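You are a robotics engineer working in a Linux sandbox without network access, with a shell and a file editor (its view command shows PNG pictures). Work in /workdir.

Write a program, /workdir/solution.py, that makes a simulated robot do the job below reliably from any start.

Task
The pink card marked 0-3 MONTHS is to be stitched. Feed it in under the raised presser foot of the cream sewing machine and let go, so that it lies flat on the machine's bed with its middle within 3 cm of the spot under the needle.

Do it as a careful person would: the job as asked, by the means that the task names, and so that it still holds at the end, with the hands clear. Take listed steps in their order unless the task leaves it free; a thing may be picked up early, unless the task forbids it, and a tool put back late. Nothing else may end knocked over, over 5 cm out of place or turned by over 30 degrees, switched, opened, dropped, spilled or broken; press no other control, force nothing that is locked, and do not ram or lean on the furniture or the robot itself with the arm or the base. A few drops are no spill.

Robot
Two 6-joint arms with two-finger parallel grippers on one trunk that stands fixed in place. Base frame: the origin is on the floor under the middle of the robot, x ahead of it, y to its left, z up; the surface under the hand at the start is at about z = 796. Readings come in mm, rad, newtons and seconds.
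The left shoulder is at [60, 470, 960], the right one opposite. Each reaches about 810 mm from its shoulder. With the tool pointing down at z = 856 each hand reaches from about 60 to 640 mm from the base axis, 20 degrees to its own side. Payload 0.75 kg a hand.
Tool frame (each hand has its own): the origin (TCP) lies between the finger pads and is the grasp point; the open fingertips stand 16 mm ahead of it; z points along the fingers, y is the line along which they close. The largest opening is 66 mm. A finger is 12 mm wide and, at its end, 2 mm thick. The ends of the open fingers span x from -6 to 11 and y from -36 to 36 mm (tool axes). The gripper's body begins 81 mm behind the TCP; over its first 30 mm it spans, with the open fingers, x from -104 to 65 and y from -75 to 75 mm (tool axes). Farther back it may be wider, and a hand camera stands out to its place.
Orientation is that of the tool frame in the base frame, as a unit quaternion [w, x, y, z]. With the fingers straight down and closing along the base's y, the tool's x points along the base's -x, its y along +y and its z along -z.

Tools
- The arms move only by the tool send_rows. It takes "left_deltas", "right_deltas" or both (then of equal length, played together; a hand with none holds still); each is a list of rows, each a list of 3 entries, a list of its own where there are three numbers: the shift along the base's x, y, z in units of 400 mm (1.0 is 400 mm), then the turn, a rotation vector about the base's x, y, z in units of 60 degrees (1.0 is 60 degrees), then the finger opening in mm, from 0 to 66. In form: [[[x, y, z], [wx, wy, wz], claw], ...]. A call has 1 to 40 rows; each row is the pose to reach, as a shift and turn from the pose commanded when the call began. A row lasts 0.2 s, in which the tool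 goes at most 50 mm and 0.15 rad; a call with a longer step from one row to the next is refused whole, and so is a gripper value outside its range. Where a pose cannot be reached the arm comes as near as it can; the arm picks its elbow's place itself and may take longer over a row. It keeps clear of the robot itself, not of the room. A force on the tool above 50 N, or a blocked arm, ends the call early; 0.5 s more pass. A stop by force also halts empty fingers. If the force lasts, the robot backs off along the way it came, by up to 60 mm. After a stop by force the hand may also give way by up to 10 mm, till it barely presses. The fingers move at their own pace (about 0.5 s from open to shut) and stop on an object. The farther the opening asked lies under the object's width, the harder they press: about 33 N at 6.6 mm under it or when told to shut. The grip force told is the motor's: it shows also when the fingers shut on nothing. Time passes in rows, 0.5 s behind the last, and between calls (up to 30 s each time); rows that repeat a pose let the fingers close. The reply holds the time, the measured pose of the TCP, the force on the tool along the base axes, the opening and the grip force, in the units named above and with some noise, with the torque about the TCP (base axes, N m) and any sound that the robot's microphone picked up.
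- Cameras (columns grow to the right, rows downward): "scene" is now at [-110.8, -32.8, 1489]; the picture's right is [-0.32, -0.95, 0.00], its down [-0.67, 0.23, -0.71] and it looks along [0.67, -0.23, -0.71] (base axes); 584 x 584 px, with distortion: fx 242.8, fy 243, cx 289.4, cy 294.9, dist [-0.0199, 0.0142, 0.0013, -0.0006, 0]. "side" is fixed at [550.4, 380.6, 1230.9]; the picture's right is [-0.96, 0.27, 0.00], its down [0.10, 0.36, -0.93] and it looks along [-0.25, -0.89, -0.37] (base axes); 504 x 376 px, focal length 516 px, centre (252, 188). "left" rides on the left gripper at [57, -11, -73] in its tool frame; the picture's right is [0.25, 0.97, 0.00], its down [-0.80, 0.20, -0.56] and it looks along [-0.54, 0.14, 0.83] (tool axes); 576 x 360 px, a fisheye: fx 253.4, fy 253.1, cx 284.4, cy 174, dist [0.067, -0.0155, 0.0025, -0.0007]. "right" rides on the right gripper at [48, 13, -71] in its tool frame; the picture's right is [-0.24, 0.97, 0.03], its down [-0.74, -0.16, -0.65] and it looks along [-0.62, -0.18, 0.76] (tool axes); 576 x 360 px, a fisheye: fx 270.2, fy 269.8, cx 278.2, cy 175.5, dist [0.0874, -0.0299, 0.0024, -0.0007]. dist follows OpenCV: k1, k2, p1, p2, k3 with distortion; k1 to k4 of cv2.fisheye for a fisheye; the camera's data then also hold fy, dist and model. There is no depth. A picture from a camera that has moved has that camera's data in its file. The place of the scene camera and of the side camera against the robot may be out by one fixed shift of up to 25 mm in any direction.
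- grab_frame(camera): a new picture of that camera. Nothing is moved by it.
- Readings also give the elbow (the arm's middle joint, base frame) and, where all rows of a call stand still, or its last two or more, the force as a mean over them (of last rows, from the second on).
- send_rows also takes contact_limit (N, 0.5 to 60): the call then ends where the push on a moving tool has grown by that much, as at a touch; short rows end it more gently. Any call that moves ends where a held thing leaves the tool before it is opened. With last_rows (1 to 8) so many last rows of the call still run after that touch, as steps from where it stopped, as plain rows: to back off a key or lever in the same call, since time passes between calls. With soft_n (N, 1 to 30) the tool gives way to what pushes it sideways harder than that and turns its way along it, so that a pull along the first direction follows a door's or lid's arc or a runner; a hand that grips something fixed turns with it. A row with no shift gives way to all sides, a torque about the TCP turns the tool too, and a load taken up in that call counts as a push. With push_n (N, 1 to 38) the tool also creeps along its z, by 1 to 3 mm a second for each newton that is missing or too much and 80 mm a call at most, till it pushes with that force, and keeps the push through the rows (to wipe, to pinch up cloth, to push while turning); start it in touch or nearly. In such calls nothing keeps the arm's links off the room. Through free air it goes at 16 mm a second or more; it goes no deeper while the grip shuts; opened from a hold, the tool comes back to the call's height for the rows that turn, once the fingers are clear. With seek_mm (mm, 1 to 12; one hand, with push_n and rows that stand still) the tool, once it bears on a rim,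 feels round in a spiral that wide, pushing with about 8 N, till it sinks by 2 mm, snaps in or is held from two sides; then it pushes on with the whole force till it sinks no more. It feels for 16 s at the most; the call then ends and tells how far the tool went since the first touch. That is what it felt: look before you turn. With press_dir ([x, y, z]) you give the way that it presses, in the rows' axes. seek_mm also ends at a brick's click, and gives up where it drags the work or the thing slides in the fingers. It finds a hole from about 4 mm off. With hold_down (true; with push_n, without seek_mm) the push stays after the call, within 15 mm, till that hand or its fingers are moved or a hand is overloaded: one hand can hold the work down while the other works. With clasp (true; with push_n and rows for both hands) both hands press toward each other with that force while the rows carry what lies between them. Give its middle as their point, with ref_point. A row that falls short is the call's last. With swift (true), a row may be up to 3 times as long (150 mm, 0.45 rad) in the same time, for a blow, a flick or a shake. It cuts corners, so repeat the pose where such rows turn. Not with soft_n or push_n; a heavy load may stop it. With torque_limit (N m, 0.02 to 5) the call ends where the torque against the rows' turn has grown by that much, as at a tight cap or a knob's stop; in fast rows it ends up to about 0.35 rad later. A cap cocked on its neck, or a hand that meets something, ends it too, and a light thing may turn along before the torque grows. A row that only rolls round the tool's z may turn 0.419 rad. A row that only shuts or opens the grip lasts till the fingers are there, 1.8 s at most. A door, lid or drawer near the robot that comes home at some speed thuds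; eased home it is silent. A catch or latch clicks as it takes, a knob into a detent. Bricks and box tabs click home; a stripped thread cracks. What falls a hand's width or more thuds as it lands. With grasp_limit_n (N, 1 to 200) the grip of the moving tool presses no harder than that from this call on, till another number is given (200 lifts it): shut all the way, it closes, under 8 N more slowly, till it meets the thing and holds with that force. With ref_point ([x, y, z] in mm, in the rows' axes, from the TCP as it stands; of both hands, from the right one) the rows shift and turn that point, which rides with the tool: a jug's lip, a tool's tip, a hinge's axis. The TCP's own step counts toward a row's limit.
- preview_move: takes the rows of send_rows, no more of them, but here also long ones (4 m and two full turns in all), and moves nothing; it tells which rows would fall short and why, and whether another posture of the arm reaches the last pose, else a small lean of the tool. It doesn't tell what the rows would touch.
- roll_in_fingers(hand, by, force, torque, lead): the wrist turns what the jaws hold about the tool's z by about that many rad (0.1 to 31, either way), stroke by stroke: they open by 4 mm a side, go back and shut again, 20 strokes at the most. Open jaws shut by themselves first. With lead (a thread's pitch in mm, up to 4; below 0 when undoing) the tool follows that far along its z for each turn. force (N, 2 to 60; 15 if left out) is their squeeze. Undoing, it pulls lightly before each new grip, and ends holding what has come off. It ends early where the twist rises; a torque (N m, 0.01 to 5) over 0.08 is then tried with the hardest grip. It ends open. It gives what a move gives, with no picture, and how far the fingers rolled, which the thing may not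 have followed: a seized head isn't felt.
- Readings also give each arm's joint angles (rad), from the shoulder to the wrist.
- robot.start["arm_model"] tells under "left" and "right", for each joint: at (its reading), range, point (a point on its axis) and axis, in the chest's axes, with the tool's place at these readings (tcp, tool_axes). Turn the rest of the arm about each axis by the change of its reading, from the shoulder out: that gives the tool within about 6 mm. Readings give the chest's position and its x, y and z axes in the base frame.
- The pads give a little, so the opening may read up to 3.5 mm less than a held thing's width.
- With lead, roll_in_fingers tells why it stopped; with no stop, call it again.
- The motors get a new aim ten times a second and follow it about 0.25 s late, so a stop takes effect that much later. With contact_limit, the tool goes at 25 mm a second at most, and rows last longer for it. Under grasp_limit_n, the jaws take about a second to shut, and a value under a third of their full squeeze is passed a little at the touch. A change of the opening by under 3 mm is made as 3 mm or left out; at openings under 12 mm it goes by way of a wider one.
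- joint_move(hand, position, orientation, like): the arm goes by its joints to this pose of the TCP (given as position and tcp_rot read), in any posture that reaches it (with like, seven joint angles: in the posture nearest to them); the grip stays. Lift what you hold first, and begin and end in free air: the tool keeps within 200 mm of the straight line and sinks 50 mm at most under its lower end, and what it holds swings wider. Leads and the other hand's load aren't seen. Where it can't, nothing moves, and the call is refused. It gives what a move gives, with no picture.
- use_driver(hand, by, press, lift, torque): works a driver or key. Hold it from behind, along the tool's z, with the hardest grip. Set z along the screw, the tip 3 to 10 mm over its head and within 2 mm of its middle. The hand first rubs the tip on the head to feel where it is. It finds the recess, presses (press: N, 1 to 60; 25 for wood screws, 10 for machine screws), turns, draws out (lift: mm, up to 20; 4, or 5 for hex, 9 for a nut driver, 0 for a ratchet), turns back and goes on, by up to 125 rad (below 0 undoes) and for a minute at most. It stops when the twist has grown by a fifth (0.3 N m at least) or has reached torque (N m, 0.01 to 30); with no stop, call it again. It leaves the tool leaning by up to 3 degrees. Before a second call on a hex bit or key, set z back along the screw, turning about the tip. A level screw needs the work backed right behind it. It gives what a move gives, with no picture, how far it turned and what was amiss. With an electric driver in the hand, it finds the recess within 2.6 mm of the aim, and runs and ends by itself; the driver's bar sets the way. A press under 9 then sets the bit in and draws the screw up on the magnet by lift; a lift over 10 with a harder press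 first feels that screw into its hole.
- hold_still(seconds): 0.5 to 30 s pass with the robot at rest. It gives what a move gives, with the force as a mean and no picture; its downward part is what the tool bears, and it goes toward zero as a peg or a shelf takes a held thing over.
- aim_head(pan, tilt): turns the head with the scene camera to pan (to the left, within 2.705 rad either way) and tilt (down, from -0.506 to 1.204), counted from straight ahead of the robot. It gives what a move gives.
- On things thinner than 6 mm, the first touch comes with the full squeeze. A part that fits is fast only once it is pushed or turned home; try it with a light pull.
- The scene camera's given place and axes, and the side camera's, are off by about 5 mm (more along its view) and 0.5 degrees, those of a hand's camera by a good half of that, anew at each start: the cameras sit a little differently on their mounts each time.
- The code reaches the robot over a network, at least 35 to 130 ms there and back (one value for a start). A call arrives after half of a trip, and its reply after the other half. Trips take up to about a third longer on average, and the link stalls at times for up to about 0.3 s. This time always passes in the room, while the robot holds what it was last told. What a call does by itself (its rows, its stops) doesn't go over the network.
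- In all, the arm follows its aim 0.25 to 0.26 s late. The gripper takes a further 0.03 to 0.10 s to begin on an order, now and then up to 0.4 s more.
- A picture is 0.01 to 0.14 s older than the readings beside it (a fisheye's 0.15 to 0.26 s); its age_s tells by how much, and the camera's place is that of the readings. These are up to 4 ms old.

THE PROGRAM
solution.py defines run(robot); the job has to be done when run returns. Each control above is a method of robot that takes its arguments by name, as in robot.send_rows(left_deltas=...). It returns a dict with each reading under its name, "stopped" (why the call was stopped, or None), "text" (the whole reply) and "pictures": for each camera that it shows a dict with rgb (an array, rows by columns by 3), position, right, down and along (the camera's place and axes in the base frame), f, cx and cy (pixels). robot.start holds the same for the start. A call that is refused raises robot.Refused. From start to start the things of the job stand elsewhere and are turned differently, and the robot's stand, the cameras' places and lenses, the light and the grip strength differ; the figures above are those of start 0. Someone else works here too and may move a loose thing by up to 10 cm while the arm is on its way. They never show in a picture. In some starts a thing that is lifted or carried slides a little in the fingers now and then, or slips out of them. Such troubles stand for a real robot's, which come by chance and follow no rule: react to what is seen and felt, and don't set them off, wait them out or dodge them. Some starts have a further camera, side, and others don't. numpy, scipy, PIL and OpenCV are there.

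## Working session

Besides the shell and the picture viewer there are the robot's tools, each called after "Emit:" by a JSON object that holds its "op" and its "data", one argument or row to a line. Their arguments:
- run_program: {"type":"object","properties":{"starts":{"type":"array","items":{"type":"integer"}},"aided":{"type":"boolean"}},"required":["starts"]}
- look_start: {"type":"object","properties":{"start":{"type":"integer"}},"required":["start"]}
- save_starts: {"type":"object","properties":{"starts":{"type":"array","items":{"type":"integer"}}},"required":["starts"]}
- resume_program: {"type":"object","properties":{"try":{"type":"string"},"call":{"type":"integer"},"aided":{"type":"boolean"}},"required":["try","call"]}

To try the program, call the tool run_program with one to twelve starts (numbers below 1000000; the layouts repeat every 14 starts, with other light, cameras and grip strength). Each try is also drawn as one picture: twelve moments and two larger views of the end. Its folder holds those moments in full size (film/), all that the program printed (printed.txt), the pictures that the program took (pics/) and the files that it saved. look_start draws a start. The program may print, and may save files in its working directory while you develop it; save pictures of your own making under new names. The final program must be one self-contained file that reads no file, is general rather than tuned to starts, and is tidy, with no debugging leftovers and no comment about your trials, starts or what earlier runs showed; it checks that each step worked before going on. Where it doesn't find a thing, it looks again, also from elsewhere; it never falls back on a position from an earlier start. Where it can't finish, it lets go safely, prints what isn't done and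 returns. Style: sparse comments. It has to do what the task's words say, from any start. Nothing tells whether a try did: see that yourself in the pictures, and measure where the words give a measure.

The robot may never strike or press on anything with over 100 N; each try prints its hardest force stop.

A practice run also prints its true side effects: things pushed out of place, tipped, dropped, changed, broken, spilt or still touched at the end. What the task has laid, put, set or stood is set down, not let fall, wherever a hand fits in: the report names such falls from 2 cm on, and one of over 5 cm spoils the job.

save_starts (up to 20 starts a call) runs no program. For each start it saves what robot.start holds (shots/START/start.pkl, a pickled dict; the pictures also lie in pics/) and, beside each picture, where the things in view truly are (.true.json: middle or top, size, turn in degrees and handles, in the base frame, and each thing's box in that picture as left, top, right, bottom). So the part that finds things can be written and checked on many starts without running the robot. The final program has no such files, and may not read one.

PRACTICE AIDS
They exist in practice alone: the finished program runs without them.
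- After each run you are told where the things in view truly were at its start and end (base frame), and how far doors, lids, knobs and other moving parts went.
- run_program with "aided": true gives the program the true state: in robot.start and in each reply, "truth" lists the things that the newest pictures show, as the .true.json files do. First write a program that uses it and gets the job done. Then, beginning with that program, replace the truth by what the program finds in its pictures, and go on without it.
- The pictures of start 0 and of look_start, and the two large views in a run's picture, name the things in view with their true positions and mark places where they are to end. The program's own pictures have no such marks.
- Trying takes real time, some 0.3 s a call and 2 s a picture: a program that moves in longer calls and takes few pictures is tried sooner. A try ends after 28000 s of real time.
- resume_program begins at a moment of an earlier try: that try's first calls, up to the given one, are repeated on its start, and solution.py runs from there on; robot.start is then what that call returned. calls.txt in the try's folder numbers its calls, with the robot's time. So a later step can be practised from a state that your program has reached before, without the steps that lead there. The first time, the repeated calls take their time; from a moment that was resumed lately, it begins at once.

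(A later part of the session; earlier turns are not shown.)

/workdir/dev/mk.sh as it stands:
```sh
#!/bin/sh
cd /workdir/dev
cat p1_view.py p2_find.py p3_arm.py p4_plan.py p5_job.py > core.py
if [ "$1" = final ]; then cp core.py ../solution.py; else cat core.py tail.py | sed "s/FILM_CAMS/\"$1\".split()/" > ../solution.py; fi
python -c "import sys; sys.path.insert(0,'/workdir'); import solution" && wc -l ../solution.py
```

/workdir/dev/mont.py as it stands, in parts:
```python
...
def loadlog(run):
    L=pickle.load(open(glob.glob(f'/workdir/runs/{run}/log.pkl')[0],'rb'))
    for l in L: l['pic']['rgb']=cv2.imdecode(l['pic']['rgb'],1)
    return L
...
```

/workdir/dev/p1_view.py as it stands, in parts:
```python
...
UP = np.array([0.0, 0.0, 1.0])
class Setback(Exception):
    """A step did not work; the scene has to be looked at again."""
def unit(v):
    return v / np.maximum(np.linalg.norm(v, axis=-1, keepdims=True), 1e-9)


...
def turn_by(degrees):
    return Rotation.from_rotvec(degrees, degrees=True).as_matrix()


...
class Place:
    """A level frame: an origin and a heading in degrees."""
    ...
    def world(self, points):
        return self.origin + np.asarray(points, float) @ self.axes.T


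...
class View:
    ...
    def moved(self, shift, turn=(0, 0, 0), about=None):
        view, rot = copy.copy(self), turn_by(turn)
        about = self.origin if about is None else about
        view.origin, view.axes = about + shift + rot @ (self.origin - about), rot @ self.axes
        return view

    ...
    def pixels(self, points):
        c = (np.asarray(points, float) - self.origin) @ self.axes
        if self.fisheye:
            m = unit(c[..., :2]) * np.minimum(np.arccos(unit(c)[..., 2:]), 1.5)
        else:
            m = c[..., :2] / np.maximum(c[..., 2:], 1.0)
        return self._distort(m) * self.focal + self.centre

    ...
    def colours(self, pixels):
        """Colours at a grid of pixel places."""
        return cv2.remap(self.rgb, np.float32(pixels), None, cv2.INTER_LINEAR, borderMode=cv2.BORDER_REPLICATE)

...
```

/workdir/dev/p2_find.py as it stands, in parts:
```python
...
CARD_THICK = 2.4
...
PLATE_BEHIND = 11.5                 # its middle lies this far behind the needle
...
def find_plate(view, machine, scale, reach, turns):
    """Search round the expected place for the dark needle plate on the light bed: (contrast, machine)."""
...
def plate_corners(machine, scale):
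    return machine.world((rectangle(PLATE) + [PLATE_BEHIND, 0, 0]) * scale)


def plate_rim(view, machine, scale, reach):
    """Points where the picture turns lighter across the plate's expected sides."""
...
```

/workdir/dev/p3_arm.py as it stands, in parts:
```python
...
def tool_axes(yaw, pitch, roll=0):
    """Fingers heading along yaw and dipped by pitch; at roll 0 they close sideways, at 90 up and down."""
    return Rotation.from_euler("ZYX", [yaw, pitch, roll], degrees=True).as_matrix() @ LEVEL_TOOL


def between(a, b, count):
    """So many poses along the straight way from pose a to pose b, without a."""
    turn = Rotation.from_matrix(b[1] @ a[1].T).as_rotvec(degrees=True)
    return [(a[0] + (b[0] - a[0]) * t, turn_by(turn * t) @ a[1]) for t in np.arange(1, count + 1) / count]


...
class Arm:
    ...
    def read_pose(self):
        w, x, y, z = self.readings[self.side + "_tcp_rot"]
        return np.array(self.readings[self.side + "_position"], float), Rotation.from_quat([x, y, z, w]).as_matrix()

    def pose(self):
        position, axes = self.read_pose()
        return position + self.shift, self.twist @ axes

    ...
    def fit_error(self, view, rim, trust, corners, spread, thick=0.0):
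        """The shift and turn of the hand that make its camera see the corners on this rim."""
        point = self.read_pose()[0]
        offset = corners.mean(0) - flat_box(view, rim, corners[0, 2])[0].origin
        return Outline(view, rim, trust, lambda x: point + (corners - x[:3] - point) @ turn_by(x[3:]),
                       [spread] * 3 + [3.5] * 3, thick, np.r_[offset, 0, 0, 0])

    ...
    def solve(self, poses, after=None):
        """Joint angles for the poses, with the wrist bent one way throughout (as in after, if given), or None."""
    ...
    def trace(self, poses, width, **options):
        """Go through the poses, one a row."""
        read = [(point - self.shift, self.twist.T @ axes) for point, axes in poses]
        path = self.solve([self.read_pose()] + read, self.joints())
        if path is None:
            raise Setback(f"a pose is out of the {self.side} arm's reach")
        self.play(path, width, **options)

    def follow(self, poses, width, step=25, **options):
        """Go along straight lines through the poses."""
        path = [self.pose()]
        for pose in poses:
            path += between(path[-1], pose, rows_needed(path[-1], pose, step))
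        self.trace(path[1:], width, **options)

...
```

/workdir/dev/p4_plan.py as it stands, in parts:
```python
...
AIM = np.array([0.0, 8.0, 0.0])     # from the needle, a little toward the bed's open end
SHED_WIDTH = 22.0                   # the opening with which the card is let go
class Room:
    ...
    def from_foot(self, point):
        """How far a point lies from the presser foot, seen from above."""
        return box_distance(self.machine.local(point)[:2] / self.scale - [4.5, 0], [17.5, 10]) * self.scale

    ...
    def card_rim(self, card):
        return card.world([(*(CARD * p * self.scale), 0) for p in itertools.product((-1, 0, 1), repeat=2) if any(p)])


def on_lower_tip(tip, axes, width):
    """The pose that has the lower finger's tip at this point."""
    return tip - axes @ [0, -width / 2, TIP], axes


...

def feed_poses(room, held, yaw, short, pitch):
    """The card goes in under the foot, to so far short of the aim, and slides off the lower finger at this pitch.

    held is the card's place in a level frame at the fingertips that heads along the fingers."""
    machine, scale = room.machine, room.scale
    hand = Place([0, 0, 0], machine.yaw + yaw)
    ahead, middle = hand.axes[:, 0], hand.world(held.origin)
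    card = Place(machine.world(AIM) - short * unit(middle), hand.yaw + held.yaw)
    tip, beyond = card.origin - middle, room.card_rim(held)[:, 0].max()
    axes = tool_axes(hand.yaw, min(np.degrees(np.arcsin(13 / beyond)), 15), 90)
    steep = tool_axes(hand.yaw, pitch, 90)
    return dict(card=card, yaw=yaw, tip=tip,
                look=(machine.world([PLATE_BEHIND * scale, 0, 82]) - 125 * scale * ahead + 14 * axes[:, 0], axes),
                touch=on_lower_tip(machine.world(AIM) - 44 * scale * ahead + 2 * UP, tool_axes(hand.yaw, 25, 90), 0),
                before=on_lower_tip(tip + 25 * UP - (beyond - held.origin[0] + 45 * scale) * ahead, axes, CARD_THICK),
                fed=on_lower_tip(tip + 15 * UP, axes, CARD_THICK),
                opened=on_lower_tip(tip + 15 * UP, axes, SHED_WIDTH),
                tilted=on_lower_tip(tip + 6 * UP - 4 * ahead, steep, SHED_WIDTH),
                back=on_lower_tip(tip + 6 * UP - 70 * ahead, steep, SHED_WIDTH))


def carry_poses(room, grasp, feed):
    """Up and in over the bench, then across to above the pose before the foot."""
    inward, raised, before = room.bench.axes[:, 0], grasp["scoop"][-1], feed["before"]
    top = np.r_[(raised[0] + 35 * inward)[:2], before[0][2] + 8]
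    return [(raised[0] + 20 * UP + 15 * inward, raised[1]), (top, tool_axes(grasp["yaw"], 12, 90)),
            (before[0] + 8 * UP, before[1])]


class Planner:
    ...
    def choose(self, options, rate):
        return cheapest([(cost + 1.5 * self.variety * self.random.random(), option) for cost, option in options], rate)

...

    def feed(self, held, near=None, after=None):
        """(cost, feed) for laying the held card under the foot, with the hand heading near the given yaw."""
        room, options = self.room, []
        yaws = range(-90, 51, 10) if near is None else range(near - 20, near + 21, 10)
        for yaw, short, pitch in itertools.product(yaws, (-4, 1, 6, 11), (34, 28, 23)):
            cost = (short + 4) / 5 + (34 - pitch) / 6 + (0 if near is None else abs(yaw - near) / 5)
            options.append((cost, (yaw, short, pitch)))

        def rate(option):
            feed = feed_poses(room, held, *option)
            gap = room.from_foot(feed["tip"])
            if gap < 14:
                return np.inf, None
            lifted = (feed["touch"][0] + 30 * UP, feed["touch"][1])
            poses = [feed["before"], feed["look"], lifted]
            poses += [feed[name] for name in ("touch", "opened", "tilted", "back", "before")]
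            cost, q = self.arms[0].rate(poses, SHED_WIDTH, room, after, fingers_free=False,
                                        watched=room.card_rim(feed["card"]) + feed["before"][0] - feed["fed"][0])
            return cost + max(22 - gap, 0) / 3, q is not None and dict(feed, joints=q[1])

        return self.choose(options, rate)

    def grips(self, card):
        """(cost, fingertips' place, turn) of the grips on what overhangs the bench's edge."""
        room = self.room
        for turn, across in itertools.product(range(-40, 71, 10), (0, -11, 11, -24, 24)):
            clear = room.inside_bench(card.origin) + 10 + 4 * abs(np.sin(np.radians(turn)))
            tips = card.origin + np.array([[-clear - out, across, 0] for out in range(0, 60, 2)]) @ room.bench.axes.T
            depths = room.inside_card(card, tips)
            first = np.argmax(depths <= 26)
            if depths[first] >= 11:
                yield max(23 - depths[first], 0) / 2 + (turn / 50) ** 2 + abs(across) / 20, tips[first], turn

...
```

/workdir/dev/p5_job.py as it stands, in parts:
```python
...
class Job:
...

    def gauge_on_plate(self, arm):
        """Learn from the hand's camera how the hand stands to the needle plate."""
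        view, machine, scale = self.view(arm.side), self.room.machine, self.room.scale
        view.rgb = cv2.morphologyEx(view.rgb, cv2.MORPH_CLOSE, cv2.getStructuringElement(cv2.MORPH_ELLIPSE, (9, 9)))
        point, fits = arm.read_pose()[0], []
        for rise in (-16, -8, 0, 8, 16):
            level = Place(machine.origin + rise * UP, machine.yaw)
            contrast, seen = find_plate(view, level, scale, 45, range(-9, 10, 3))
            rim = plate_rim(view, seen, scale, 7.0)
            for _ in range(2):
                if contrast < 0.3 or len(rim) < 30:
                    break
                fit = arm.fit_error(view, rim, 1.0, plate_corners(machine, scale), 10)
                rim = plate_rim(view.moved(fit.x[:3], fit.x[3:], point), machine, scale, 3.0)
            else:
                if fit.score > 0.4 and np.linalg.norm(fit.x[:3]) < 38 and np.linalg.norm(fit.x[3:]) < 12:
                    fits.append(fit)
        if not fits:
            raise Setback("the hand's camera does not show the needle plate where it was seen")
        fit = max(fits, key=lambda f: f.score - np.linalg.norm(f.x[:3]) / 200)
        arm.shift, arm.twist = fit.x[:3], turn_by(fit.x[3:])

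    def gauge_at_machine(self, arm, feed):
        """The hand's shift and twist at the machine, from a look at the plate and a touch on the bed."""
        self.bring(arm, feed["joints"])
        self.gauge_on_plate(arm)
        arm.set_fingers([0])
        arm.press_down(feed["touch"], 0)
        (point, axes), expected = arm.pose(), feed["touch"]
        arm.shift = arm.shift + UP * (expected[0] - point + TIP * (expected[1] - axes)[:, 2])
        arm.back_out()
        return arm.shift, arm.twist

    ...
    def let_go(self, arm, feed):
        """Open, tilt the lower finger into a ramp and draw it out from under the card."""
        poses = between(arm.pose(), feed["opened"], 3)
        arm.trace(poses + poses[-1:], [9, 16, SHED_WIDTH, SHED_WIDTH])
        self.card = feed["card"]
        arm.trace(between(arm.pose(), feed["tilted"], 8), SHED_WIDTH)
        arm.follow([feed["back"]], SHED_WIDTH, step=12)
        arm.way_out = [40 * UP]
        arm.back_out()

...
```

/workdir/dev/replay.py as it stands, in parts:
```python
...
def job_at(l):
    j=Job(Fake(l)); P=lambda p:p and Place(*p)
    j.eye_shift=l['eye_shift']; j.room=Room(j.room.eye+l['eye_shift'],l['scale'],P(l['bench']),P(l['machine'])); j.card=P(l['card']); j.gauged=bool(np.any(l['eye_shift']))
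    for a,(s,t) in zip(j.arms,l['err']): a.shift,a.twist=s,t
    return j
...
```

```bash
cd /workdir; ls runs; cat dev/res.py dev/feeds.py dev/t_plan.py dev/mont.py dev/replay.py dev/t_plate.py; ls runs/016_start0* 
```

```text
002_start6
003_start0
004_start0
005_start3
006_start15
008_start0
009_start0
009_start3
010_start0
010_start15
011_start0
011_start1
012_start1
012_start2
012_start3
012_start4
013_start0
013_start1
013_start3
014_start0
014_start1
014_start3
015_start3
016_start0
016_start1
016_start3
016_start4
017_start3
018_start3
# usage: res.py RUN logindex body.py
import sys,numpy as np
from mont import loadlog
from cam import load
l=loadlog(sys.argv[1])[int(sys.argv[2])]
S0=load(0)[0]
A=lambda v:np.asarray(v).tolist()
P=lambda p:'Place(%r,%r)'%(A(p[0]),float(p[1]))
src=open('core.py').read()+open('tail.py').read().replace('FILM_CAMS','[]')
src+=f'''
def _run(robot):
    robot.start.setdefault('arm_model', {{h: dict(point=[0, p]) for h, p in {[(h,A(S0['arm_model'][h]['point'][1])) for h in ('left','right')]!r}}})
    robot.start['pictures'] = dict(scene=dict(position={A(np.add(loadlog(sys.argv[1])[0]['pic']['position'],l['eye_shift']))!r}))
    job = Job(robot); job.eye_shift = np.array({A(l['eye_shift'])!r}); job.surveyed = True
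    job.room = room = Room(job.room.eye, {float(l['scale'])}, {P(l['bench'])}, {P(l['machine'])}); job.card = {P(l['card'])}
    arm = job.arms[0]; arm.shift, arm.twist = np.array({A(l['err'][0][0])!r}), np.array({A(l['err'][0][1])!r}); M = room.machine
    def T(tag):
        robot.grab_frame('scene'); c = TRUTH['store card']; p, a = arm.pose()
        print(tag, M.local(np.array(c['centre'])).round(), c['yaw'], c['tilt'], 'tip', M.local(p + a @ [0, -arm.width() / 2, 16]).round(), ';')
'''+''.join('    '+x for x in open(sys.argv[3]))
open('../solution.py','w').write(src)
import sys,re,glob,numpy as np
np.set_printoptions(precision=0, suppress=True, linewidth=200)
num=lambda s:np.array(re.findall(r'-?\d+\.?\d*',s),float)
for f in sorted(f for a in sys.argv[1:] for f in glob.glob(f'/workdir/runs/{a}/trace.txt')):
    txt=open(f).read(); parts=txt.split('> take')
    for prev,t in zip(parts,parts[1:]):
        L=t.split('> slide')[0].split('\n'); name=f.split('/')[3]
        try:
            pl=[l for l in prev.split('\n') if 'plan_take' in l][-1]
            held=num(pl.split('held=')[1])[[0,1,3]]; pitch=num(pl.split('scoop=')[1])[4]
            gp=num(next(l for l in L if 'gauge_on_plate' in l).split('O(')[1]); gm=num(next(l for l in L if 'gauge_at_machine' in l).split('(')[1])
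            fh=[num(l.split('P(')[1])[[0,1,3]] if 'P(' in l else None for l in L if 'find_held' in l]
            ho=[l.split()[1]+l.split()[2][0] for l in L if ' holds ' in l]
            rf=next(l for l in L if 'refeed' in l); card=num(rf.split('card=')[1])[:4]; ti=num(rf.split('tilted=')[1])[3:5]
            k=L.index(rf); see=num(next(l for l in L[k:] if 'see_card' in l).split('P(')[1])
            d=see[:2]-card[:2]; a=np.radians(ti[0])
            print(name,'p%d'%pitch,held,*fh,*ho,'plate %.2f dz %.0f'%(gp[6],gm[2]-gp[2]),'feed',ti,'off',np.array([d@[np.cos(a),np.sin(a)],d@[-np.sin(a),np.cos(a)],(see[3]-card[3]+90)%180-90]))
        except Exception as e: print(name,'-',[l for l in L if 'Setb' in l],[l for l in L if ' holds ' in l])
import sys,time
exec(open('core.py').read())
from cam import load
def setup(n):
    s,T=load(n);b=T['sewing machine bed'];sc=b['size'][0]/160.7;c=T['store card']
    M=Place(Place(b['top'],b['yaw']+90).world(np.array([-1.6,18.8,0])*sc),b['yaw']+90)
    B=Place(M.world(np.array([-227,0,-65.8])*sc),M.yaw)
    room=Room(s['pictures']['scene']['position'],sc,B,M,[Place(M.world(np.array([88,245,-65.8])*sc),0)])
    return room,[Arm(None,h,s) for h in('right','left')],Place(c['centre'],wrap(c['yaw'],180))
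if __name__=='__main__':
  for n in map(int,sys.argv[1:]):
    room,arms,card=setup(n);B,M=room.bench,room.machine;arm=arms[0];t=time.time()
    P=Planner(arms,room,0);G=P.take([(0,card)]+[(1.5+c,p) for c,p in P.edge_places(card)])
    if not G: print(n,'none');continue
    lean=lambda a:(round(heading(a[:,2])-B.yaw),round(np.degrees(np.arcsin(-a[2,2]))))
    gap=lambda poses,w:(lambda m,r,f:round((room.distance(m)-r)[:,~f].min()))(*arm.balls(arm.solve(poses),w))
    t1=time.time();S=P.slide(card,G['card'].origin-card.origin);F=G['feed']
    print(n,'shift',((G['card'].origin-card.origin)@B.axes).round()[:2],'in',round(room.inside_bench(G['card'].origin)),S and (S['arm'].side[0],lean(S['press'][1]),round(np.linalg.norm(S['shift']))),'grasp',lean(G['low'][1]),gap([G['low'],G['scoop'][0]],66),G['held'].origin[:2].round(),'feed',lean(F['tilted'][1]),M.local(F['card'].origin)[:2].round(),M.local(F['tip'])[:2].round(),gap([F['tilted'],F['before'],F['back']],22),G['joints'][3:].round(1),F['joints'][3:].round(1),'%.1f %.1f'%(t1-t,time.time()-t1))
import sys,pickle,numpy as np,cv2,glob
def loadlog(run):
    L=pickle.load(open(glob.glob(f'/workdir/runs/{run}/log.pkl')[0],'rb'))
    for l in L: l['pic']['rgb']=cv2.imdecode(l['pic']['rgb'],1)
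    return L
def montage(ims,cols,w,out):
    h=max(int(i.shape[0]*w/i.shape[1]) for i in ims); rows=-(-len(ims)//cols); M=np.zeros((rows*h,cols*w,3),np.uint8)
    for k,i in enumerate(ims):
        i=cv2.resize(i,(w,int(i.shape[0]*w/i.shape[1])),interpolation=cv2.INTER_CUBIC if w>i.shape[1] else cv2.INTER_AREA); M[k//cols*h:k//cols*h+i.shape[0],k%cols*w:(k%cols+1)*w]=i
    cv2.imwrite(out,M[...,::-1])
if __name__=='__main__':
    from cam import proj
    L=loadlog(sys.argv[1]); ims=[]; cols=int(sys.argv[2])
    for a in sys.argv[3:]:
        l=L[int(a.rstrip('z'))]; im=l['pic']['rgb'].copy()
        if a.endswith('z'):
            c=l['T']['store card']['centre'] if l['T'] else l['card'][0]
            u,v=proj(l['pic'],c)[0]; r=56 if l['cam']=='scene' else 120
            im=cv2.resize(cv2.getRectSubPix(im,(2*r,int(1.5*r)),(float(u),float(v))),(480,360),interpolation=cv2.INTER_CUBIC)
        cv2.putText(im,a,(5,20),0,.7,(255,255,0),2); ims.append(im)
    montage(ims,cols,min(1400//cols,576),'/workdir/m1.png')
exec(open('/workdir/dev/core.py').read())
from mont import loadlog, montage
from cam import load
np.set_printoptions(precision=1, suppress=True, linewidth=200)
S0=load(0)[0]
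class Fake:
    Refused=ValueError
    def __init__(s,l): s.l=l; s.start=dict(S0); s.start.update(l['state'])
    def grab_frame(s,camera): return dict(pictures={camera:s.l['pic']})
def job_at(l):
    j=Job(Fake(l)); P=lambda p:p and Place(*p)
    j.eye_shift=l['eye_shift']; j.room=Room(j.room.eye+l['eye_shift'],l['scale'],P(l['bench']),P(l['machine'])); j.card=P(l['card']); j.gauged=bool(np.any(l['eye_shift']))
    for a,(s,t) in zip(j.arms,l['err']): a.shift,a.twist=s,t
    return j
def draw(im,pts,col,k=1,line=False):
    pts=np.int32(np.round(((np.asarray(pts)+.5)*k-.5)*16))
    if line: cv2.polylines(im,[pts],True,col,1,cv2.LINE_AA,4)
    else:
        for p in pts: cv2.circle(im,tuple(map(int,p)),20,col,-1,cv2.LINE_AA,4)
def edge(c): return np.concatenate([np.linspace(a,b,12) for a,b in zip(c,np.roll(c,-1,0))])
exec(open('replay.py').read())
import sys,glob
ims=[];last=[]
fe=Arm.fit_error
def f2(s,view,rim,*a,**k):
    r=fe(s,view,rim,*a,**k); last[:]=[rim,r]; return r
Arm.fit_error=f2
for run in sorted(r for a in sys.argv[1:] for r in glob.glob('/workdir/runs/'+a)):
    run=run.split('/')[-1]
    for i,l in enumerate(loadlog(run)):
        if l['by']!='gauge_on_plate': continue
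        j=job_at(l);a=j.arms[0];last.clear();ok='ok'
        try: j.gauge_on_plate(a)
        except Setback as e: ok=e
        im=l['pic']['rgb'].copy()
        if last:
            rim,f=last;v=View(l['pic']).moved(f.x[:3],f.x[3:],a.read_pose()[0])
            draw(im,v.pixels(edge(plate_corners(j.room.machine,j.room.scale))),(0,255,0),line=True);draw(im,rim,(255,0,0))
            print(run,i,f.x,'%.2f'%f.score,f.sides,ok)
        else: print(run,i,ok)
        cv2.putText(im,f'{run} {i}',(5,20),0,.6,(255,255,0),2);ims.append(im)
montage(ims,2 if len(ims)<5 else 3 if len(ims)<13 else 4,576 if len(ims)<5 else 460 if len(ims)<13 else 380,'/workdir/m1.png')
calls.txt
film
film.png
log.pkl
pics
printed.txt
solution.py
trace.txt
```

View /workdir/start0/pics/000_side.png

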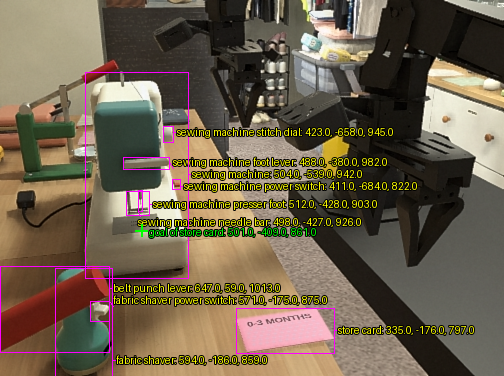

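View /workdir/start0/pics/000_scene.png

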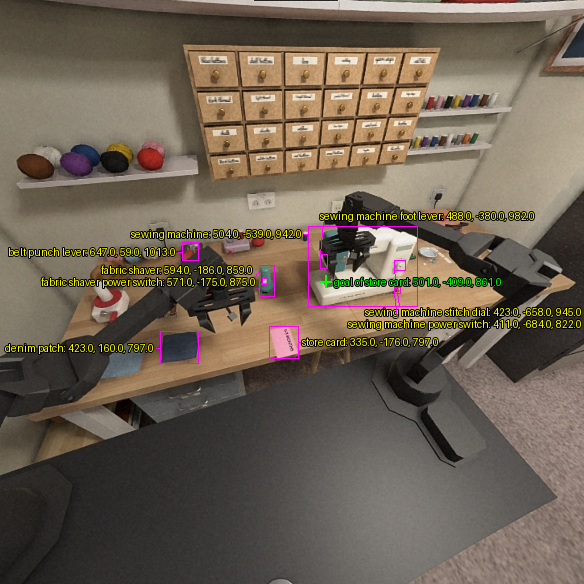

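```bash
cd /workdir/dev; ./mk.sh ""; cat b1.py; cat ../runs/018_start3/printed.txt | head -30; python t_plate.py '01[12346]*'
```

```text
1361 ../solution.py
arm.forget(); job.locate_card()
first = True
for pitch, roll, wind, force in [(45, 90, 2, 0), (45, 90, 5, 0), (45, 90, 10, 0), (36, 90, 4, 0), (36, 70, 4, 0), (36, 110, 4, 0), (45, 90, 3, 1)]:
    ax = tool_axes(M.yaw, pitch, roll); v = M.local(job.card.origin)[1]
    spot = M.world([-BED_FRONT * room.scale + 15, v, 2.4])
    if first:
        job.look_at_card(arm, arm.solve([(spot + ax @ [22, -15, -115], ax)])[0]); first = False
    p = spot - ax @ [0, 33, 16]
    arm.reach((p + 22 * UP, ax), 66); arm.reach((p + 10 * UP, ax), 66, step=5)
    c0 = np.array(TRUTH['store card']['centre']); z0 = arm.pose()[0][2]; sent = 0; lag = []
    for i in range(18):
        arm.call(robot.send_rows, right_deltas=[[[0, 0, -2 / 400], [0, 0, 0], 66]]); sent += 2; lag.append(round(arm.pose()[0][2] - z0 + sent))
        if lag[-1] >= wind + 1 and arm.pose()[0][2] < p[2] + 6: break
    p1 = arm.pose()[0]
    arm.follow([(p1 + M.axes @ [16, 0, 0], arm.pose()[1])], 66, step=4, **(dict(push_n=force, press_dir=[0, 0, -1]) if force else {}))
    robot.grab_frame('right'); c1 = np.array(TRUTH['store card']['centre']); p2 = arm.pose()[0]
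    arm.follow([(p2 + 30 * UP, ax)], 66); robot.grab_frame('right'); c2 = np.array(TRUTH['store card']['centre'])
    print('E', pitch, roll, wind, lag[-3:], 'h %.1f' % (p1[2] - p[2]), 'finger', (p2 - p1).round(), 'card', c1 - c0, c2 - c1, ';')
E 45 90 2 [0, 2, 3] h 2.8 finger [15.  2.  0.] card [17.  3.  0.] [0. 0. 0.] ; E 45 90 5 [2, 4, 6] h 2.7 finger [16.  0.  0.] card [17.  0.  0.] [-1.  0.  0.] ; E 45 90 10 [9, 10, 12] h 2.2 finger [15.  0.  0.] card [2. 0. 0.] [-1.  0.  0.] ; E 36 90 4 [3, 4, 6] h 1.8 finger [15. -1. -1.] card [0. 0. 0.] [0. 0. 0.] ; E 36 70 4 [2, 3, 5] h 3.7 finger [15.  0.  0.] card [14.  1.  8.] [ 1.  0. -8.] ; E 36 110 4 [3, 5, 6] h 4.8 finger [14. -2. -2.] card [0. 0. 0.] [0. 0. 0.] ; E 45 90 3 [0, 2, 4] h 0.5 finger [16.  1.  0.] card [ 8. -5.  0.] [0. 0. 0.] ;
011_start0 7 [ 0.2  2.1 -2.3 -0.3  0.8  0.5] 0.49 [0.6 0.8 0.5 0.3] ok
011_start1 7 [  5.2 -26.5 -15.3   5.2  -2.7  -0.2] 0.65 [0.6 0.8 0.9 0.3] ok
011_start1 10 [ 47.  -24.9 -21.5   3.3   2.8  -4.7] 0.57 [0.4 0.6 0.7 0.6] ok
012_start1 11 [ 15.3 -17.7  -1.5   3.6   1.3  -3.3] 0.60 [0.5 0.8 0.9 0.2] ok
012_start2 15 [ -5.1 -12.4  -3.6  -3.7   2.5  -0.7] 0.62 [0.6 0.8 0.6 0.5] ok
012_start3 7 [ 62.2 -34.9 -14.4  -2.3   2.6  -2.3] 0.44 [0.3 0.5 0.4 0.7] ok
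012_start4 19 [ 3.6  0.8 -4.2  3.8 -0.1 -1.1] 0.53 [0.5 0.8 0.8 0. ] ok
013_start0 7 [ 4.9  7.8 -4.9 -0.9  0.6 -0.2] 0.60 [0.7 0.9 0.5 0.3] ok
013_start1 11 [ 17.  -19.4  -3.1   3.8   1.4  -3.1] 0.60 [0.5 0.8 0.9 0.2] ok
013_start3 7 [ 63.2 -35.7 -16.4  -2.8   2.4  -4. ] 0.50 [0.2 0.5 0.5 0.8] ok
014_start0 7 [ 2.8  8.1 -2.2 -0.1  0.4  0.6] 0.60 [0.5 0.8 0.8 0.3] ok
014_start1 7 [ 11.9 -15.3 -16.4   4.5   0.6  -1.7] 0.57 [0.6 0.8 0.7 0.2] ok
014_start1 9 [ 50.4  -9.4 -15.9   3.9   1.8  -2.3] 0.62 [0.5 0.7 0.7 0.6] ok
014_start3 7 [ 37.  -32.4 -15.9  -0.1  -0.8  -2.1] 0.65 [0.3 0.7 0.8 0.8] ok
016_start0 7 [ 1.5  8.  -2.3 -0.   0.3  0.8] 0.60 [0.5 0.8 0.8 0.3] ok
016_start1 7 [ 12.8 -14.5 -11.8   4.    2.2  -2.6] 0.55 [0.5 0.8 0.8 0.1] ok
016_start3 7 [ 35.7 -14.8 -13.    0.1  -0.   -1.4] 0.53 [0.5 0.6 0.2 0.8] ok
016_start4 7 [ 3.1  1.  -4.6  3.7  0.  -1.4] 0.55 [0.6 0.8 0.8 0. ] ok
```

View /workdir/m1.png

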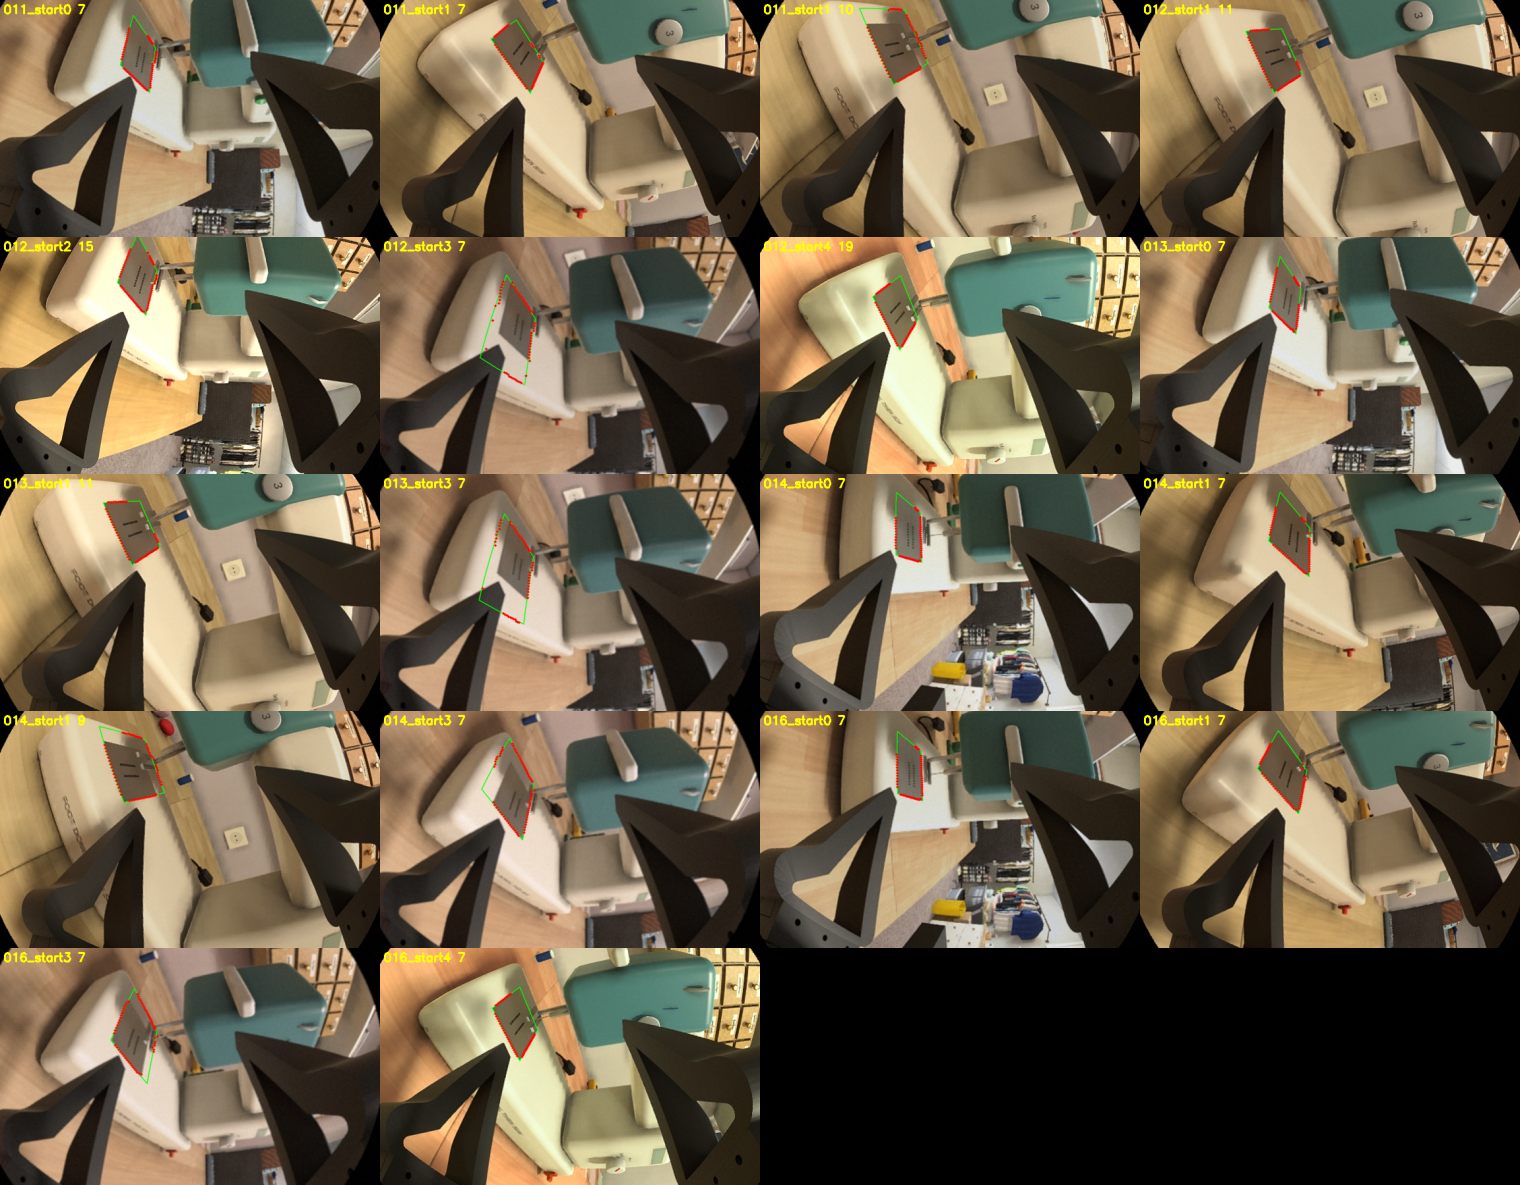

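```bash
cd /workdir/dev; cat > t_plate2.py <<'EOF'
exec(open('replay.py').read())
import sys,glob
def support(view, machine, scale):
    corners = plate_corners(machine, scale)
    share = np.linspace(0.05, 0.95, 20)[:, None]
    marks = view.pixels(corners[:, None] * (1 - share) + np.roll(corners, -1, 0)[:, None] * share)
    out = unit(np.gradient(marks, axis=1))[..., ::-1] * [1, -1]
    marks, out = marks.reshape(-1, 2), out.reshape(-1, 2)
    out *= np.sign(((marks - marks.mean(0)) * out).sum(1, keepdims=True))
    inner, outer = np.log(view.colours(marks + np.array([-2, 2])[:, None, None] * out).mean(-1) + 10)
    like = np.abs(inner - np.median(inner)) < 0.25
    return np.mean(np.tanh((outer - inner) / 0.12) * like), np.mean(np.tanh((outer - inner) / 0.12))
for run in sorted(r for a in sys.argv[1:] for r in glob.glob('/workdir/runs/'+a)):
    run=run.split('/')[-1]
    for i,l in enumerate(loadlog(run)):
        if l['by']!='gauge_on_plate': continue
        j=job_at(l);arm=j.arms[0]
        view, machine, scale = j.view(arm.side), j.room.machine, j.room.scale
        view.rgb = cv2.morphologyEx(view.rgb, cv2.MORPH_CLOSE, cv2.getStructuringElement(cv2.MORPH_ELLIPSE, (9, 9)))
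        point = arm.read_pose()[0]; s=''
        for rise in (-16, -8, 0, 8, 16):
            level = Place(machine.origin + rise * UP, machine.yaw)
            contrast, seen = find_plate(view, level, scale, 45, range(-9, 10, 3))
            rim = plate_rim(view, seen, scale, 7.0)
            for _ in range(2):
                fit = arm.fit_error(view, rim, 1.0, plate_corners(machine, scale), 10)
                v=view.moved(fit.x[:3], fit.x[3:], point)
                rim = plate_rim(v, machine, scale, 3.0)
            s+=' | %s c%.2f o%.2f s%.2f'%(fit.x[:3].round().astype(int),contrast,fit.score,support(v,machine,scale)[0])
        print(run[:3],run[-1],s)
EOF
python t_plate2.py '01[12346]*'
```

```text
011 0  | [ 0  2 -3] c0.54 o0.45 s0.79 | [ 1  2 -3] c0.72 o0.48 s0.79 | [ 0  2 -3] c0.80 o0.49 s0.79 | [ 1  2 -3] c0.79 o0.45 s0.79 | [ 0  2 -2] c0.57 o0.49 s0.80
011 1  | [-12 -10   3] c0.50 o0.45 s0.54 | [-12 -10   3] c0.56 o0.48 s0.55 | [  5 -26 -14] c0.63 o0.55 s0.68 | [  5 -26 -15] c0.77 o0.60 s0.71 | [  5 -27 -15] c0.79 o0.65 s0.73
011 1  | [  9 -22 -10] c0.68 o0.65 s0.75 | [ 10 -22 -10] c0.78 o0.65 s0.75 | [ 13 -23   0] c0.78 o0.60 s0.80 | [ 13 -23   0] c0.76 o0.60 s0.80 | [ 47 -25 -22] c0.51 o0.57 s0.68
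012 1  | [ 12 -19 -12] c0.62 o0.62 s0.73 | [ 12 -19 -12] c0.78 o0.62 s0.73 | [ 15 -18  -2] c0.77 o0.60 s0.82 | [ 15 -18  -2] c0.79 o0.60 s0.82 | [ 15 -18  -2] c0.62 o0.60 s0.82
012 2  | [ -5 -12  -4] c0.80 o0.60 s0.89 | [ -5 -12  -4] c0.81 o0.60 s0.89 | [ -5 -12  -4] c0.83 o0.62 s0.89 | [ -4 -12  -5] c0.73 o0.62 s0.89 | [ -5 -12  -4] c0.53 o0.62 s0.89
012 3  | [6 4 6] c0.81 o0.69 s0.81 | [6 4 6] c0.79 o0.70 s0.81 | [6 3 6] c0.67 o0.64 s0.81 | [29 -6 -5] c0.47 o0.55 s0.73 | [ 62 -35 -14] c0.41 o0.44 s0.17
012 4  | [-18  -3  -2] c0.52 o0.48 s0.54 | [ 2 -1 -6] c0.60 o0.52 s0.74 | [ 4  1 -4] c0.76 o0.53 s0.77 | [ 3  1 -4] c0.80 o0.53 s0.76 | [ 4  1 -4] c0.74 o0.53 s0.77
013 0  | [ 5  8 -4] c0.52 o0.60 s0.79 | [ 5  8 -5] c0.70 o0.62 s0.79 | [ 5  8 -4] c0.79 o0.62 s0.79 | [ 5  8 -5] c0.78 o0.62 s0.79 | [ 5  8 -5] c0.53 o0.60 s0.79
013 1  | [ 14 -19 -10] c0.56 o0.60 s0.75 | [ 15 -19 -10] c0.80 o0.62 s0.74 | [ 15 -19  -8] c0.76 o0.60 s0.74 | [ 17 -19  -3] c0.79 o0.60 s0.82 | [ 17 -19  -3] c0.65 o0.60 s0.81
013 3  | [5 2 5] c0.80 o0.48 s0.81 | [5 3 6] c0.77 o0.57 s0.81 | [5 3 6] c0.68 o0.45 s0.81 | [29 -7 -5] c0.47 o0.55 s0.70 | [ 63 -36 -16] c0.41 o0.50 s0.34
014 0  | [ 3  8 -3] c0.50 o0.60 s0.75 | [ 3  8 -3] c0.66 o0.60 s0.74 | [ 2  8 -3] c0.72 o0.60 s0.74 | [ 3  8 -3] c0.69 o0.60 s0.74 | [ 3  8 -2] c0.57 o0.60 s0.76
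014 1  | [ 0 -3 -6] c0.30 o0.45 s0.55 | [ 0  3 -6] c0.32 o0.40 s0.43 | [ 0  4 -6] c0.40 o0.40 s0.43 | [ 11  -2 -12] c0.39 o0.60 s0.62 | [ 12 -15 -16] c0.54 o0.57 s0.83
014 1  | [ 17 -13   4] c0.78 o0.60 s0.79 | [ 17 -13   4] c0.80 o0.60 s0.79 | [ 17 -13   4] c0.67 o0.60 s0.79 | [ 50  -9 -16] c0.52 o0.62 s0.65 | [ 65   9 -28] c0.25 o0.47 s0.50
014 3  | [7 6 7] c0.84 o0.60 s0.83 | [7 5 7] c0.80 o0.62 s0.83 | [35  5 -5] c0.66 o0.70 s0.78 | [35  5 -6] c0.47 o0.65 s0.78 | [ 37 -32 -16] c0.41 o0.65 s0.64
016 0  | [ 2  9 -2] c0.50 o0.60 s0.76 | [ 2  8 -2] c0.67 o0.67 s0.75 | [ 1  8 -3] c0.72 o0.62 s0.74 | [ 2  8 -2] c0.69 o0.65 s0.75 | [ 1  8 -2] c0.57 o0.60 s0.74
016 1  | [-15   0   1] c0.35 o0.45 s0.49 | [-15   0   1] c0.42 o0.45 s0.49 | [-15   0   0] c0.42 o0.45 s0.49 | [ 11 -16 -13] c0.55 o0.58 s0.85 | [ 13 -14 -12] c0.75 o0.55 s0.82
016 3  | [7 6 7] c0.83 o0.57 s0.80 | [8 5 6] c0.79 o0.57 s0.80 | [8 5 6] c0.66 o0.60 s0.80 | [35  6 -5] c0.46 o0.78 s0.75 | [ 36 -15 -13] c0.42 o0.53 s0.59
016 4  | [-16  -1  -2] c0.52 o0.48 s0.51 | [ 2 -1 -6] c0.58 o0.52 s0.75 | [ 3  1 -4] c0.76 o0.53 s0.79 | [ 3  1 -5] c0.80 o0.53 s0.77 | [ 3  1 -5] c0.75 o0.55 s0.77
```

```bash
cd /workdir/dev; mkdir -p bak3; cp p?_*.py bak3/; python - <<'EOF'
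import re
def sub(f,a,b):
    s=open(f).read(); assert s.count(a)==1,(f,a,s.count(a)); open(f,'w').write(s.replace(a,b))
def subfn(f,start,end,new):
    s=open(f).read(); i=s.index(start); j=s.index(end,i+1); open(f,'w').write(s[:i]+new+s[j:])
subfn('p5_job.py','    def gauge_on_plate','    def gauge_at_machine','''    def gauge_on_plate(self, arm):
        """Learn from the hand's camera how the hand stands to the needle plate."""
        view, machine, scale = self.view(arm.side), self.room.machine, self.room.scale
        view.rgb = cv2.morphologyEx(view.rgb, cv2.MORPH_CLOSE, cv2.getStructuringElement(cv2.MORPH_ELLIPSE, (9, 9)))
        levels = [Place(machine.origin + rise * UP, machine.yaw) for rise in range(-35, 36, 7)]
        contrast, seen = max((find_plate(view, level, scale, 45, range(-9, 10, 3)) for level in levels),
                             key=lambda found: found[0])
        rim = plate_rim(view, seen, scale, 6.0)
        for _ in range(2):
            if contrast < 0.5 or len(rim) < 30:
                raise Setback("the hand's camera does not show the needle plate")
            fit = arm.fit_error(view, rim, 1.0, plate_corners(machine, scale), 10)
            rim = plate_rim(view.moved(fit.x[:3], fit.x[3:], arm.read_pose()[0]), machine, scale, 3.0)
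        if fit.score < 0.35 or np.linalg.norm(fit.x[:3]) > 45 or np.linalg.norm(fit.x[3:]) > 12:
            raise Setback("the needle plate is not where it was seen")
        arm.shift, arm.twist = fit.x[:3], turn_by(fit.x[3:])

''')
subfn('p4_plan.py','def feed_poses','def carry_poses','''def feed_poses(room, held, yaw, short, first_pitch, last_pitch):
    """The card goes in under the foot, to so far short of the aim, and then slides off the lower finger.

    That finger gets steeper as it is drawn back, which keeps the gripper's body as far from the machine's head.
    held is the card's place in a level frame at the fingertips that heads along the fingers."""
    machine, scale = room.machine, room.scale
    hand = Place([0, 0, 0], machine.yaw + yaw)
    ahead, middle = hand.axes[:, 0], hand.world(held.origin)
    card = Place(machine.world(AIM) - short * unit(middle), hand.yaw + held.yaw)
    tip, beyond = card.origin - middle, room.card_rim(held)[:, 0].max()
    axes = tool_axes(hand.yaw, min(np.degrees(np.arcsin(13 / beyond)), 15), 90)
    shed = [on_lower_tip(tip + 7 * UP - (4 + 2.1 * (pitch - first_pitch)) * ahead, tool_axes(hand.yaw, pitch, 90),
                         SHED_WIDTH) for pitch in np.linspace(first_pitch, last_pitch, 4)]
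    return dict(card=card, yaw=yaw, tip=tip,
                look=(machine.world([PLATE_BEHIND * scale, 0, 82]) - 125 * scale * ahead + 14 * axes[:, 0], axes),
                touch=on_lower_tip(machine.world(AIM) - 44 * scale * ahead + 2 * UP, tool_axes(hand.yaw, 25, 90), 0),
                before=on_lower_tip(tip + 25 * UP - (beyond - held.origin[0] + 45 * scale) * ahead, axes, CARD_THICK),
                fed=on_lower_tip(tip + 15 * UP, axes, CARD_THICK),
                opened=on_lower_tip(tip + 15 * UP, axes, SHED_WIDTH),
                shed=shed + [(shed[-1][0] - 32 * ahead, shed[-1][1])])


''')
subfn('p4_plan.py','    def feed(self','    def grips','''    def feed(self, held, near=None, after=None):
        """(cost, feed) for laying the held card under the foot, with the hand heading near the given yaw."""
        room, options = self.room, []
        yaws = range(-90, 51, 10) if near is None else range(near - 20, near + 21, 10)
        shorts = (-4, 2, 8) if near is None else (-4, 2, 8, 16, 24, 32)
        for yaw, short, first, last in itertools.product(yaws, shorts, (34, 28, 22), (52, 45)):
            cost = (short + 4) / 4 + (34 - first) / 3 + (52 - last) / 5 + (0 if near is None else abs(yaw - near) / 5)
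            options.append((cost, (yaw, short, first, last)))

        def rate(option):
            feed = feed_poses(room, held, *option)
            gap = room.from_foot(feed["tip"])
            if gap < 14:
                return np.inf, None
            lifted = (feed["touch"][0] + 30 * UP, feed["touch"][1])
            poses = [feed["before"], feed["look"], lifted, feed["touch"], feed["opened"]]
            poses += feed["shed"] + feed["shed"][::-1] + [feed["before"]]
            cost, q = self.arms[0].rate(poses, SHED_WIDTH, room, after, fingers_free=False,
                                        watched=room.card_rim(feed["card"]) + feed["before"][0] - feed["fed"][0])
            return cost + max(22 - gap, 0) / 3, q is not None and dict(feed, joints=q[1])

        return self.choose(options, rate)

''')
sub('p5_job.py','''        arm.trace(between(arm.pose(), feed["tilted"], 8), SHED_WIDTH)
        arm.follow([feed["back"]], SHED_WIDTH, step=12)
''','''        arm.trace(between(arm.pose(), feed["shed"][0], 8), SHED_WIDTH)
        arm.follow(feed["shed"][1:], SHED_WIDTH, step=7)
''')
sub('t_plan.py','''lean(F['tilted'][1]),''','''lean(F['shed'][0][1]),lean(F['shed'][-1][1])[1],''')
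sub('t_plan.py','''gap([F['tilted'],F['before'],F['back']],22),G['joints'][3:].round(1),F['joints'][3:].round(1)''','''[gap([p],22) for p in F['shed']],G['joints'][3:].round(1),F['joints'][3:].round(1),arm.solve(F['shed'],F['joints'])[-1,3:].round(1)''')
EOF
./mk.sh ""; python t_plan.py 0 1 2 3 4 5 6 7 8 9 10 11 12 13
```

```text
1358 ../solution.py
0 shift [-27. 200.] in 20 ('r', (59, 66), 202) grasp (70, 26) 17 [ 22. -28.] feed (-50, 22) 52 [ 0. 10.] [ 8. 45.] [18, 19, 18, 17, 42] [-0.2 -0.5  1.7] [ 1.8 -1.6  0.8] [ 2.4 -1.1  0.4] 5.7 0.2
1 shift [-151.   -0.] in 20 ('r', (22, 50), 151) grasp (0, 15) 24 [36.  0.] feed (-20, 22) 52 [-2.  9.] [-36.  21.] [22, 23, 22, 21, 28] [ 1.1 -0.9  1. ] [ 1.2 -0.8  0.6] [ 2.6 -0.8 -0.7] 22.9 0.2
2 shift [-202.  200.] in 20 ('r', (51, 58), 284) grasp (70, 20) 25 [ 22. -28.] feed (-50, 22) 52 [ 0. 10.] [ 8. 45.] [18, 19, 18, 17, 41] [-0.1 -0.7  1.6] [ 1.8 -1.6  0.8] [ 2.4 -1.1  0.4] 6.9 0.4
3 shift [-46.  80.] in 20 ('r', (68, 80), 92) grasp (10, 10) 33 [42.  4.] feed (-20, 22) 52 [-2.  9.] [-43.  19.] [23, 24, 23, 22, 52] [ 1.7 -1.4  0.8] [ 1.4 -1.2  0.6] [ 2.5 -0.9 -0.3] 22.0 0.1
4 shift [-106.    0.] in 20 ('l', (-56, 58), 106) grasp (60, 20) 23 [ 26. -23.] feed (0, 22) 52 [3. 5.] [-23.  29.] [20, 21, 20, 18, 50] [-0.2 -0.7  1.7] [ 0.8 -1.   1.2] [ 2.3 -0.5 -0.3] 11.0 0.8
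5 shift [-124.    0.] in 20 ('l', (-49, 80), 124) grasp (30, 10) 22 [ 42. -11.] feed (10, 28) 52 [4. 8.] [-39.  12.] [24, 24, 24, 22, 40] [ 1.2 -0.9  0.8] [ 1.  -0.7  0.8] [ 2.7 -0.8 -0.8] 8.2 0.1
6 shift [-121.   -0.] in 20 ('r', (20, 73), 121) grasp (40, 15) 47 [ 33. -27.] feed (10, 22) 52 [3. 6.] [-33.  27.] [22, 23, 22, 20, 52] [ 1.4 -1.   0.7] [ 1.3 -1.   0.6] [ 2.5 -0.9 -0.4] 9.3 0.2
7 shift [-187.   -0.] in 20 ('r', (46, 58), 187) grasp (10, 10) 34 [44.  3.] feed (-10, 22) 52 [4. 8.] [-40.  12.] [24, 25, 24, 23, 54] [ 1.6 -1.3  0.7] [ 1.3 -1.   0.7] [ 2.5 -0.8 -0.5] 20.6 0.2
8 shift [-37.   0.] in 20 ('r', (57, 73), 37) grasp (70, 33) 22 [ 22. -28.] feed (10, 22) 52 [3. 5.] [-23.  29.] [21, 21, 21, 19, 51] [-0.8 -0.4  2.1] [ 0.8 -1.   1.2] [ 2.2 -0.4 -0.1] 6.7 0.2
9 shift [-174.   80.] in 20 ('r', (-11, 80), 191) grasp (0, 26) 21 [36.  0.] feed (-20, 22) 52 [-2.  9.] [-36.  21.] [22, 23, 23, 21, 51] [ 1.7 -1.1  0.7] [ 1. -1.  1.] [ 2.3 -0.6 -0.3] 41.1 0.1
10 shift [-174.   -0.] in 20 ('r', (37, 73), 174) grasp (40, 15) 53 [ 40. -19.] feed (0, 22) 52 [4. 6.] [-36.  25.] [23, 23, 23, 21, 53] [ 1.4 -1.   0.7] [ 1.4 -1.2  0.5] [ 2.5 -1.  -0.3] 13.4 0.2
11 shift [-203. -240.] in 20 ('r', (13, 66), 315) grasp (20, 10) 52 [45. -4.] feed (10, 28) 52 [4. 8.] [-41.   5.] [24, 24, 23, 22, 54] [ 1.3  1.6 -0.8] [ 1.8  1.  -0.6] [0.6 0.9 0.5] 21.5 0.1
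12 shift [-35.  40.] in 20 ('r', (57, 80), 53) grasp (70, 20) 27 [ 22. -28.] feed (10, 22) 52 [-1.  9.] [-28.  33.] [23, 24, 23, 21, 53] [-0.5 -0.7  1.8] [ 0.9 -0.9  1.1] [ 2.4 -0.6 -0.3] 7.4 0.1
13 shift [-147.    0.] in 20 ('r', (46, 58), 147) grasp (0, 20) 26 [36.  0.] feed (-10, 22) 52 [-2.  8.] [-37.  15.] [30, 31, 30, 28, 44] [ 1.3 -1.   1. ] [ 0.6 -0.8  1.2] [ 2.6 -0.4 -0.8] 28.9 0.3
```

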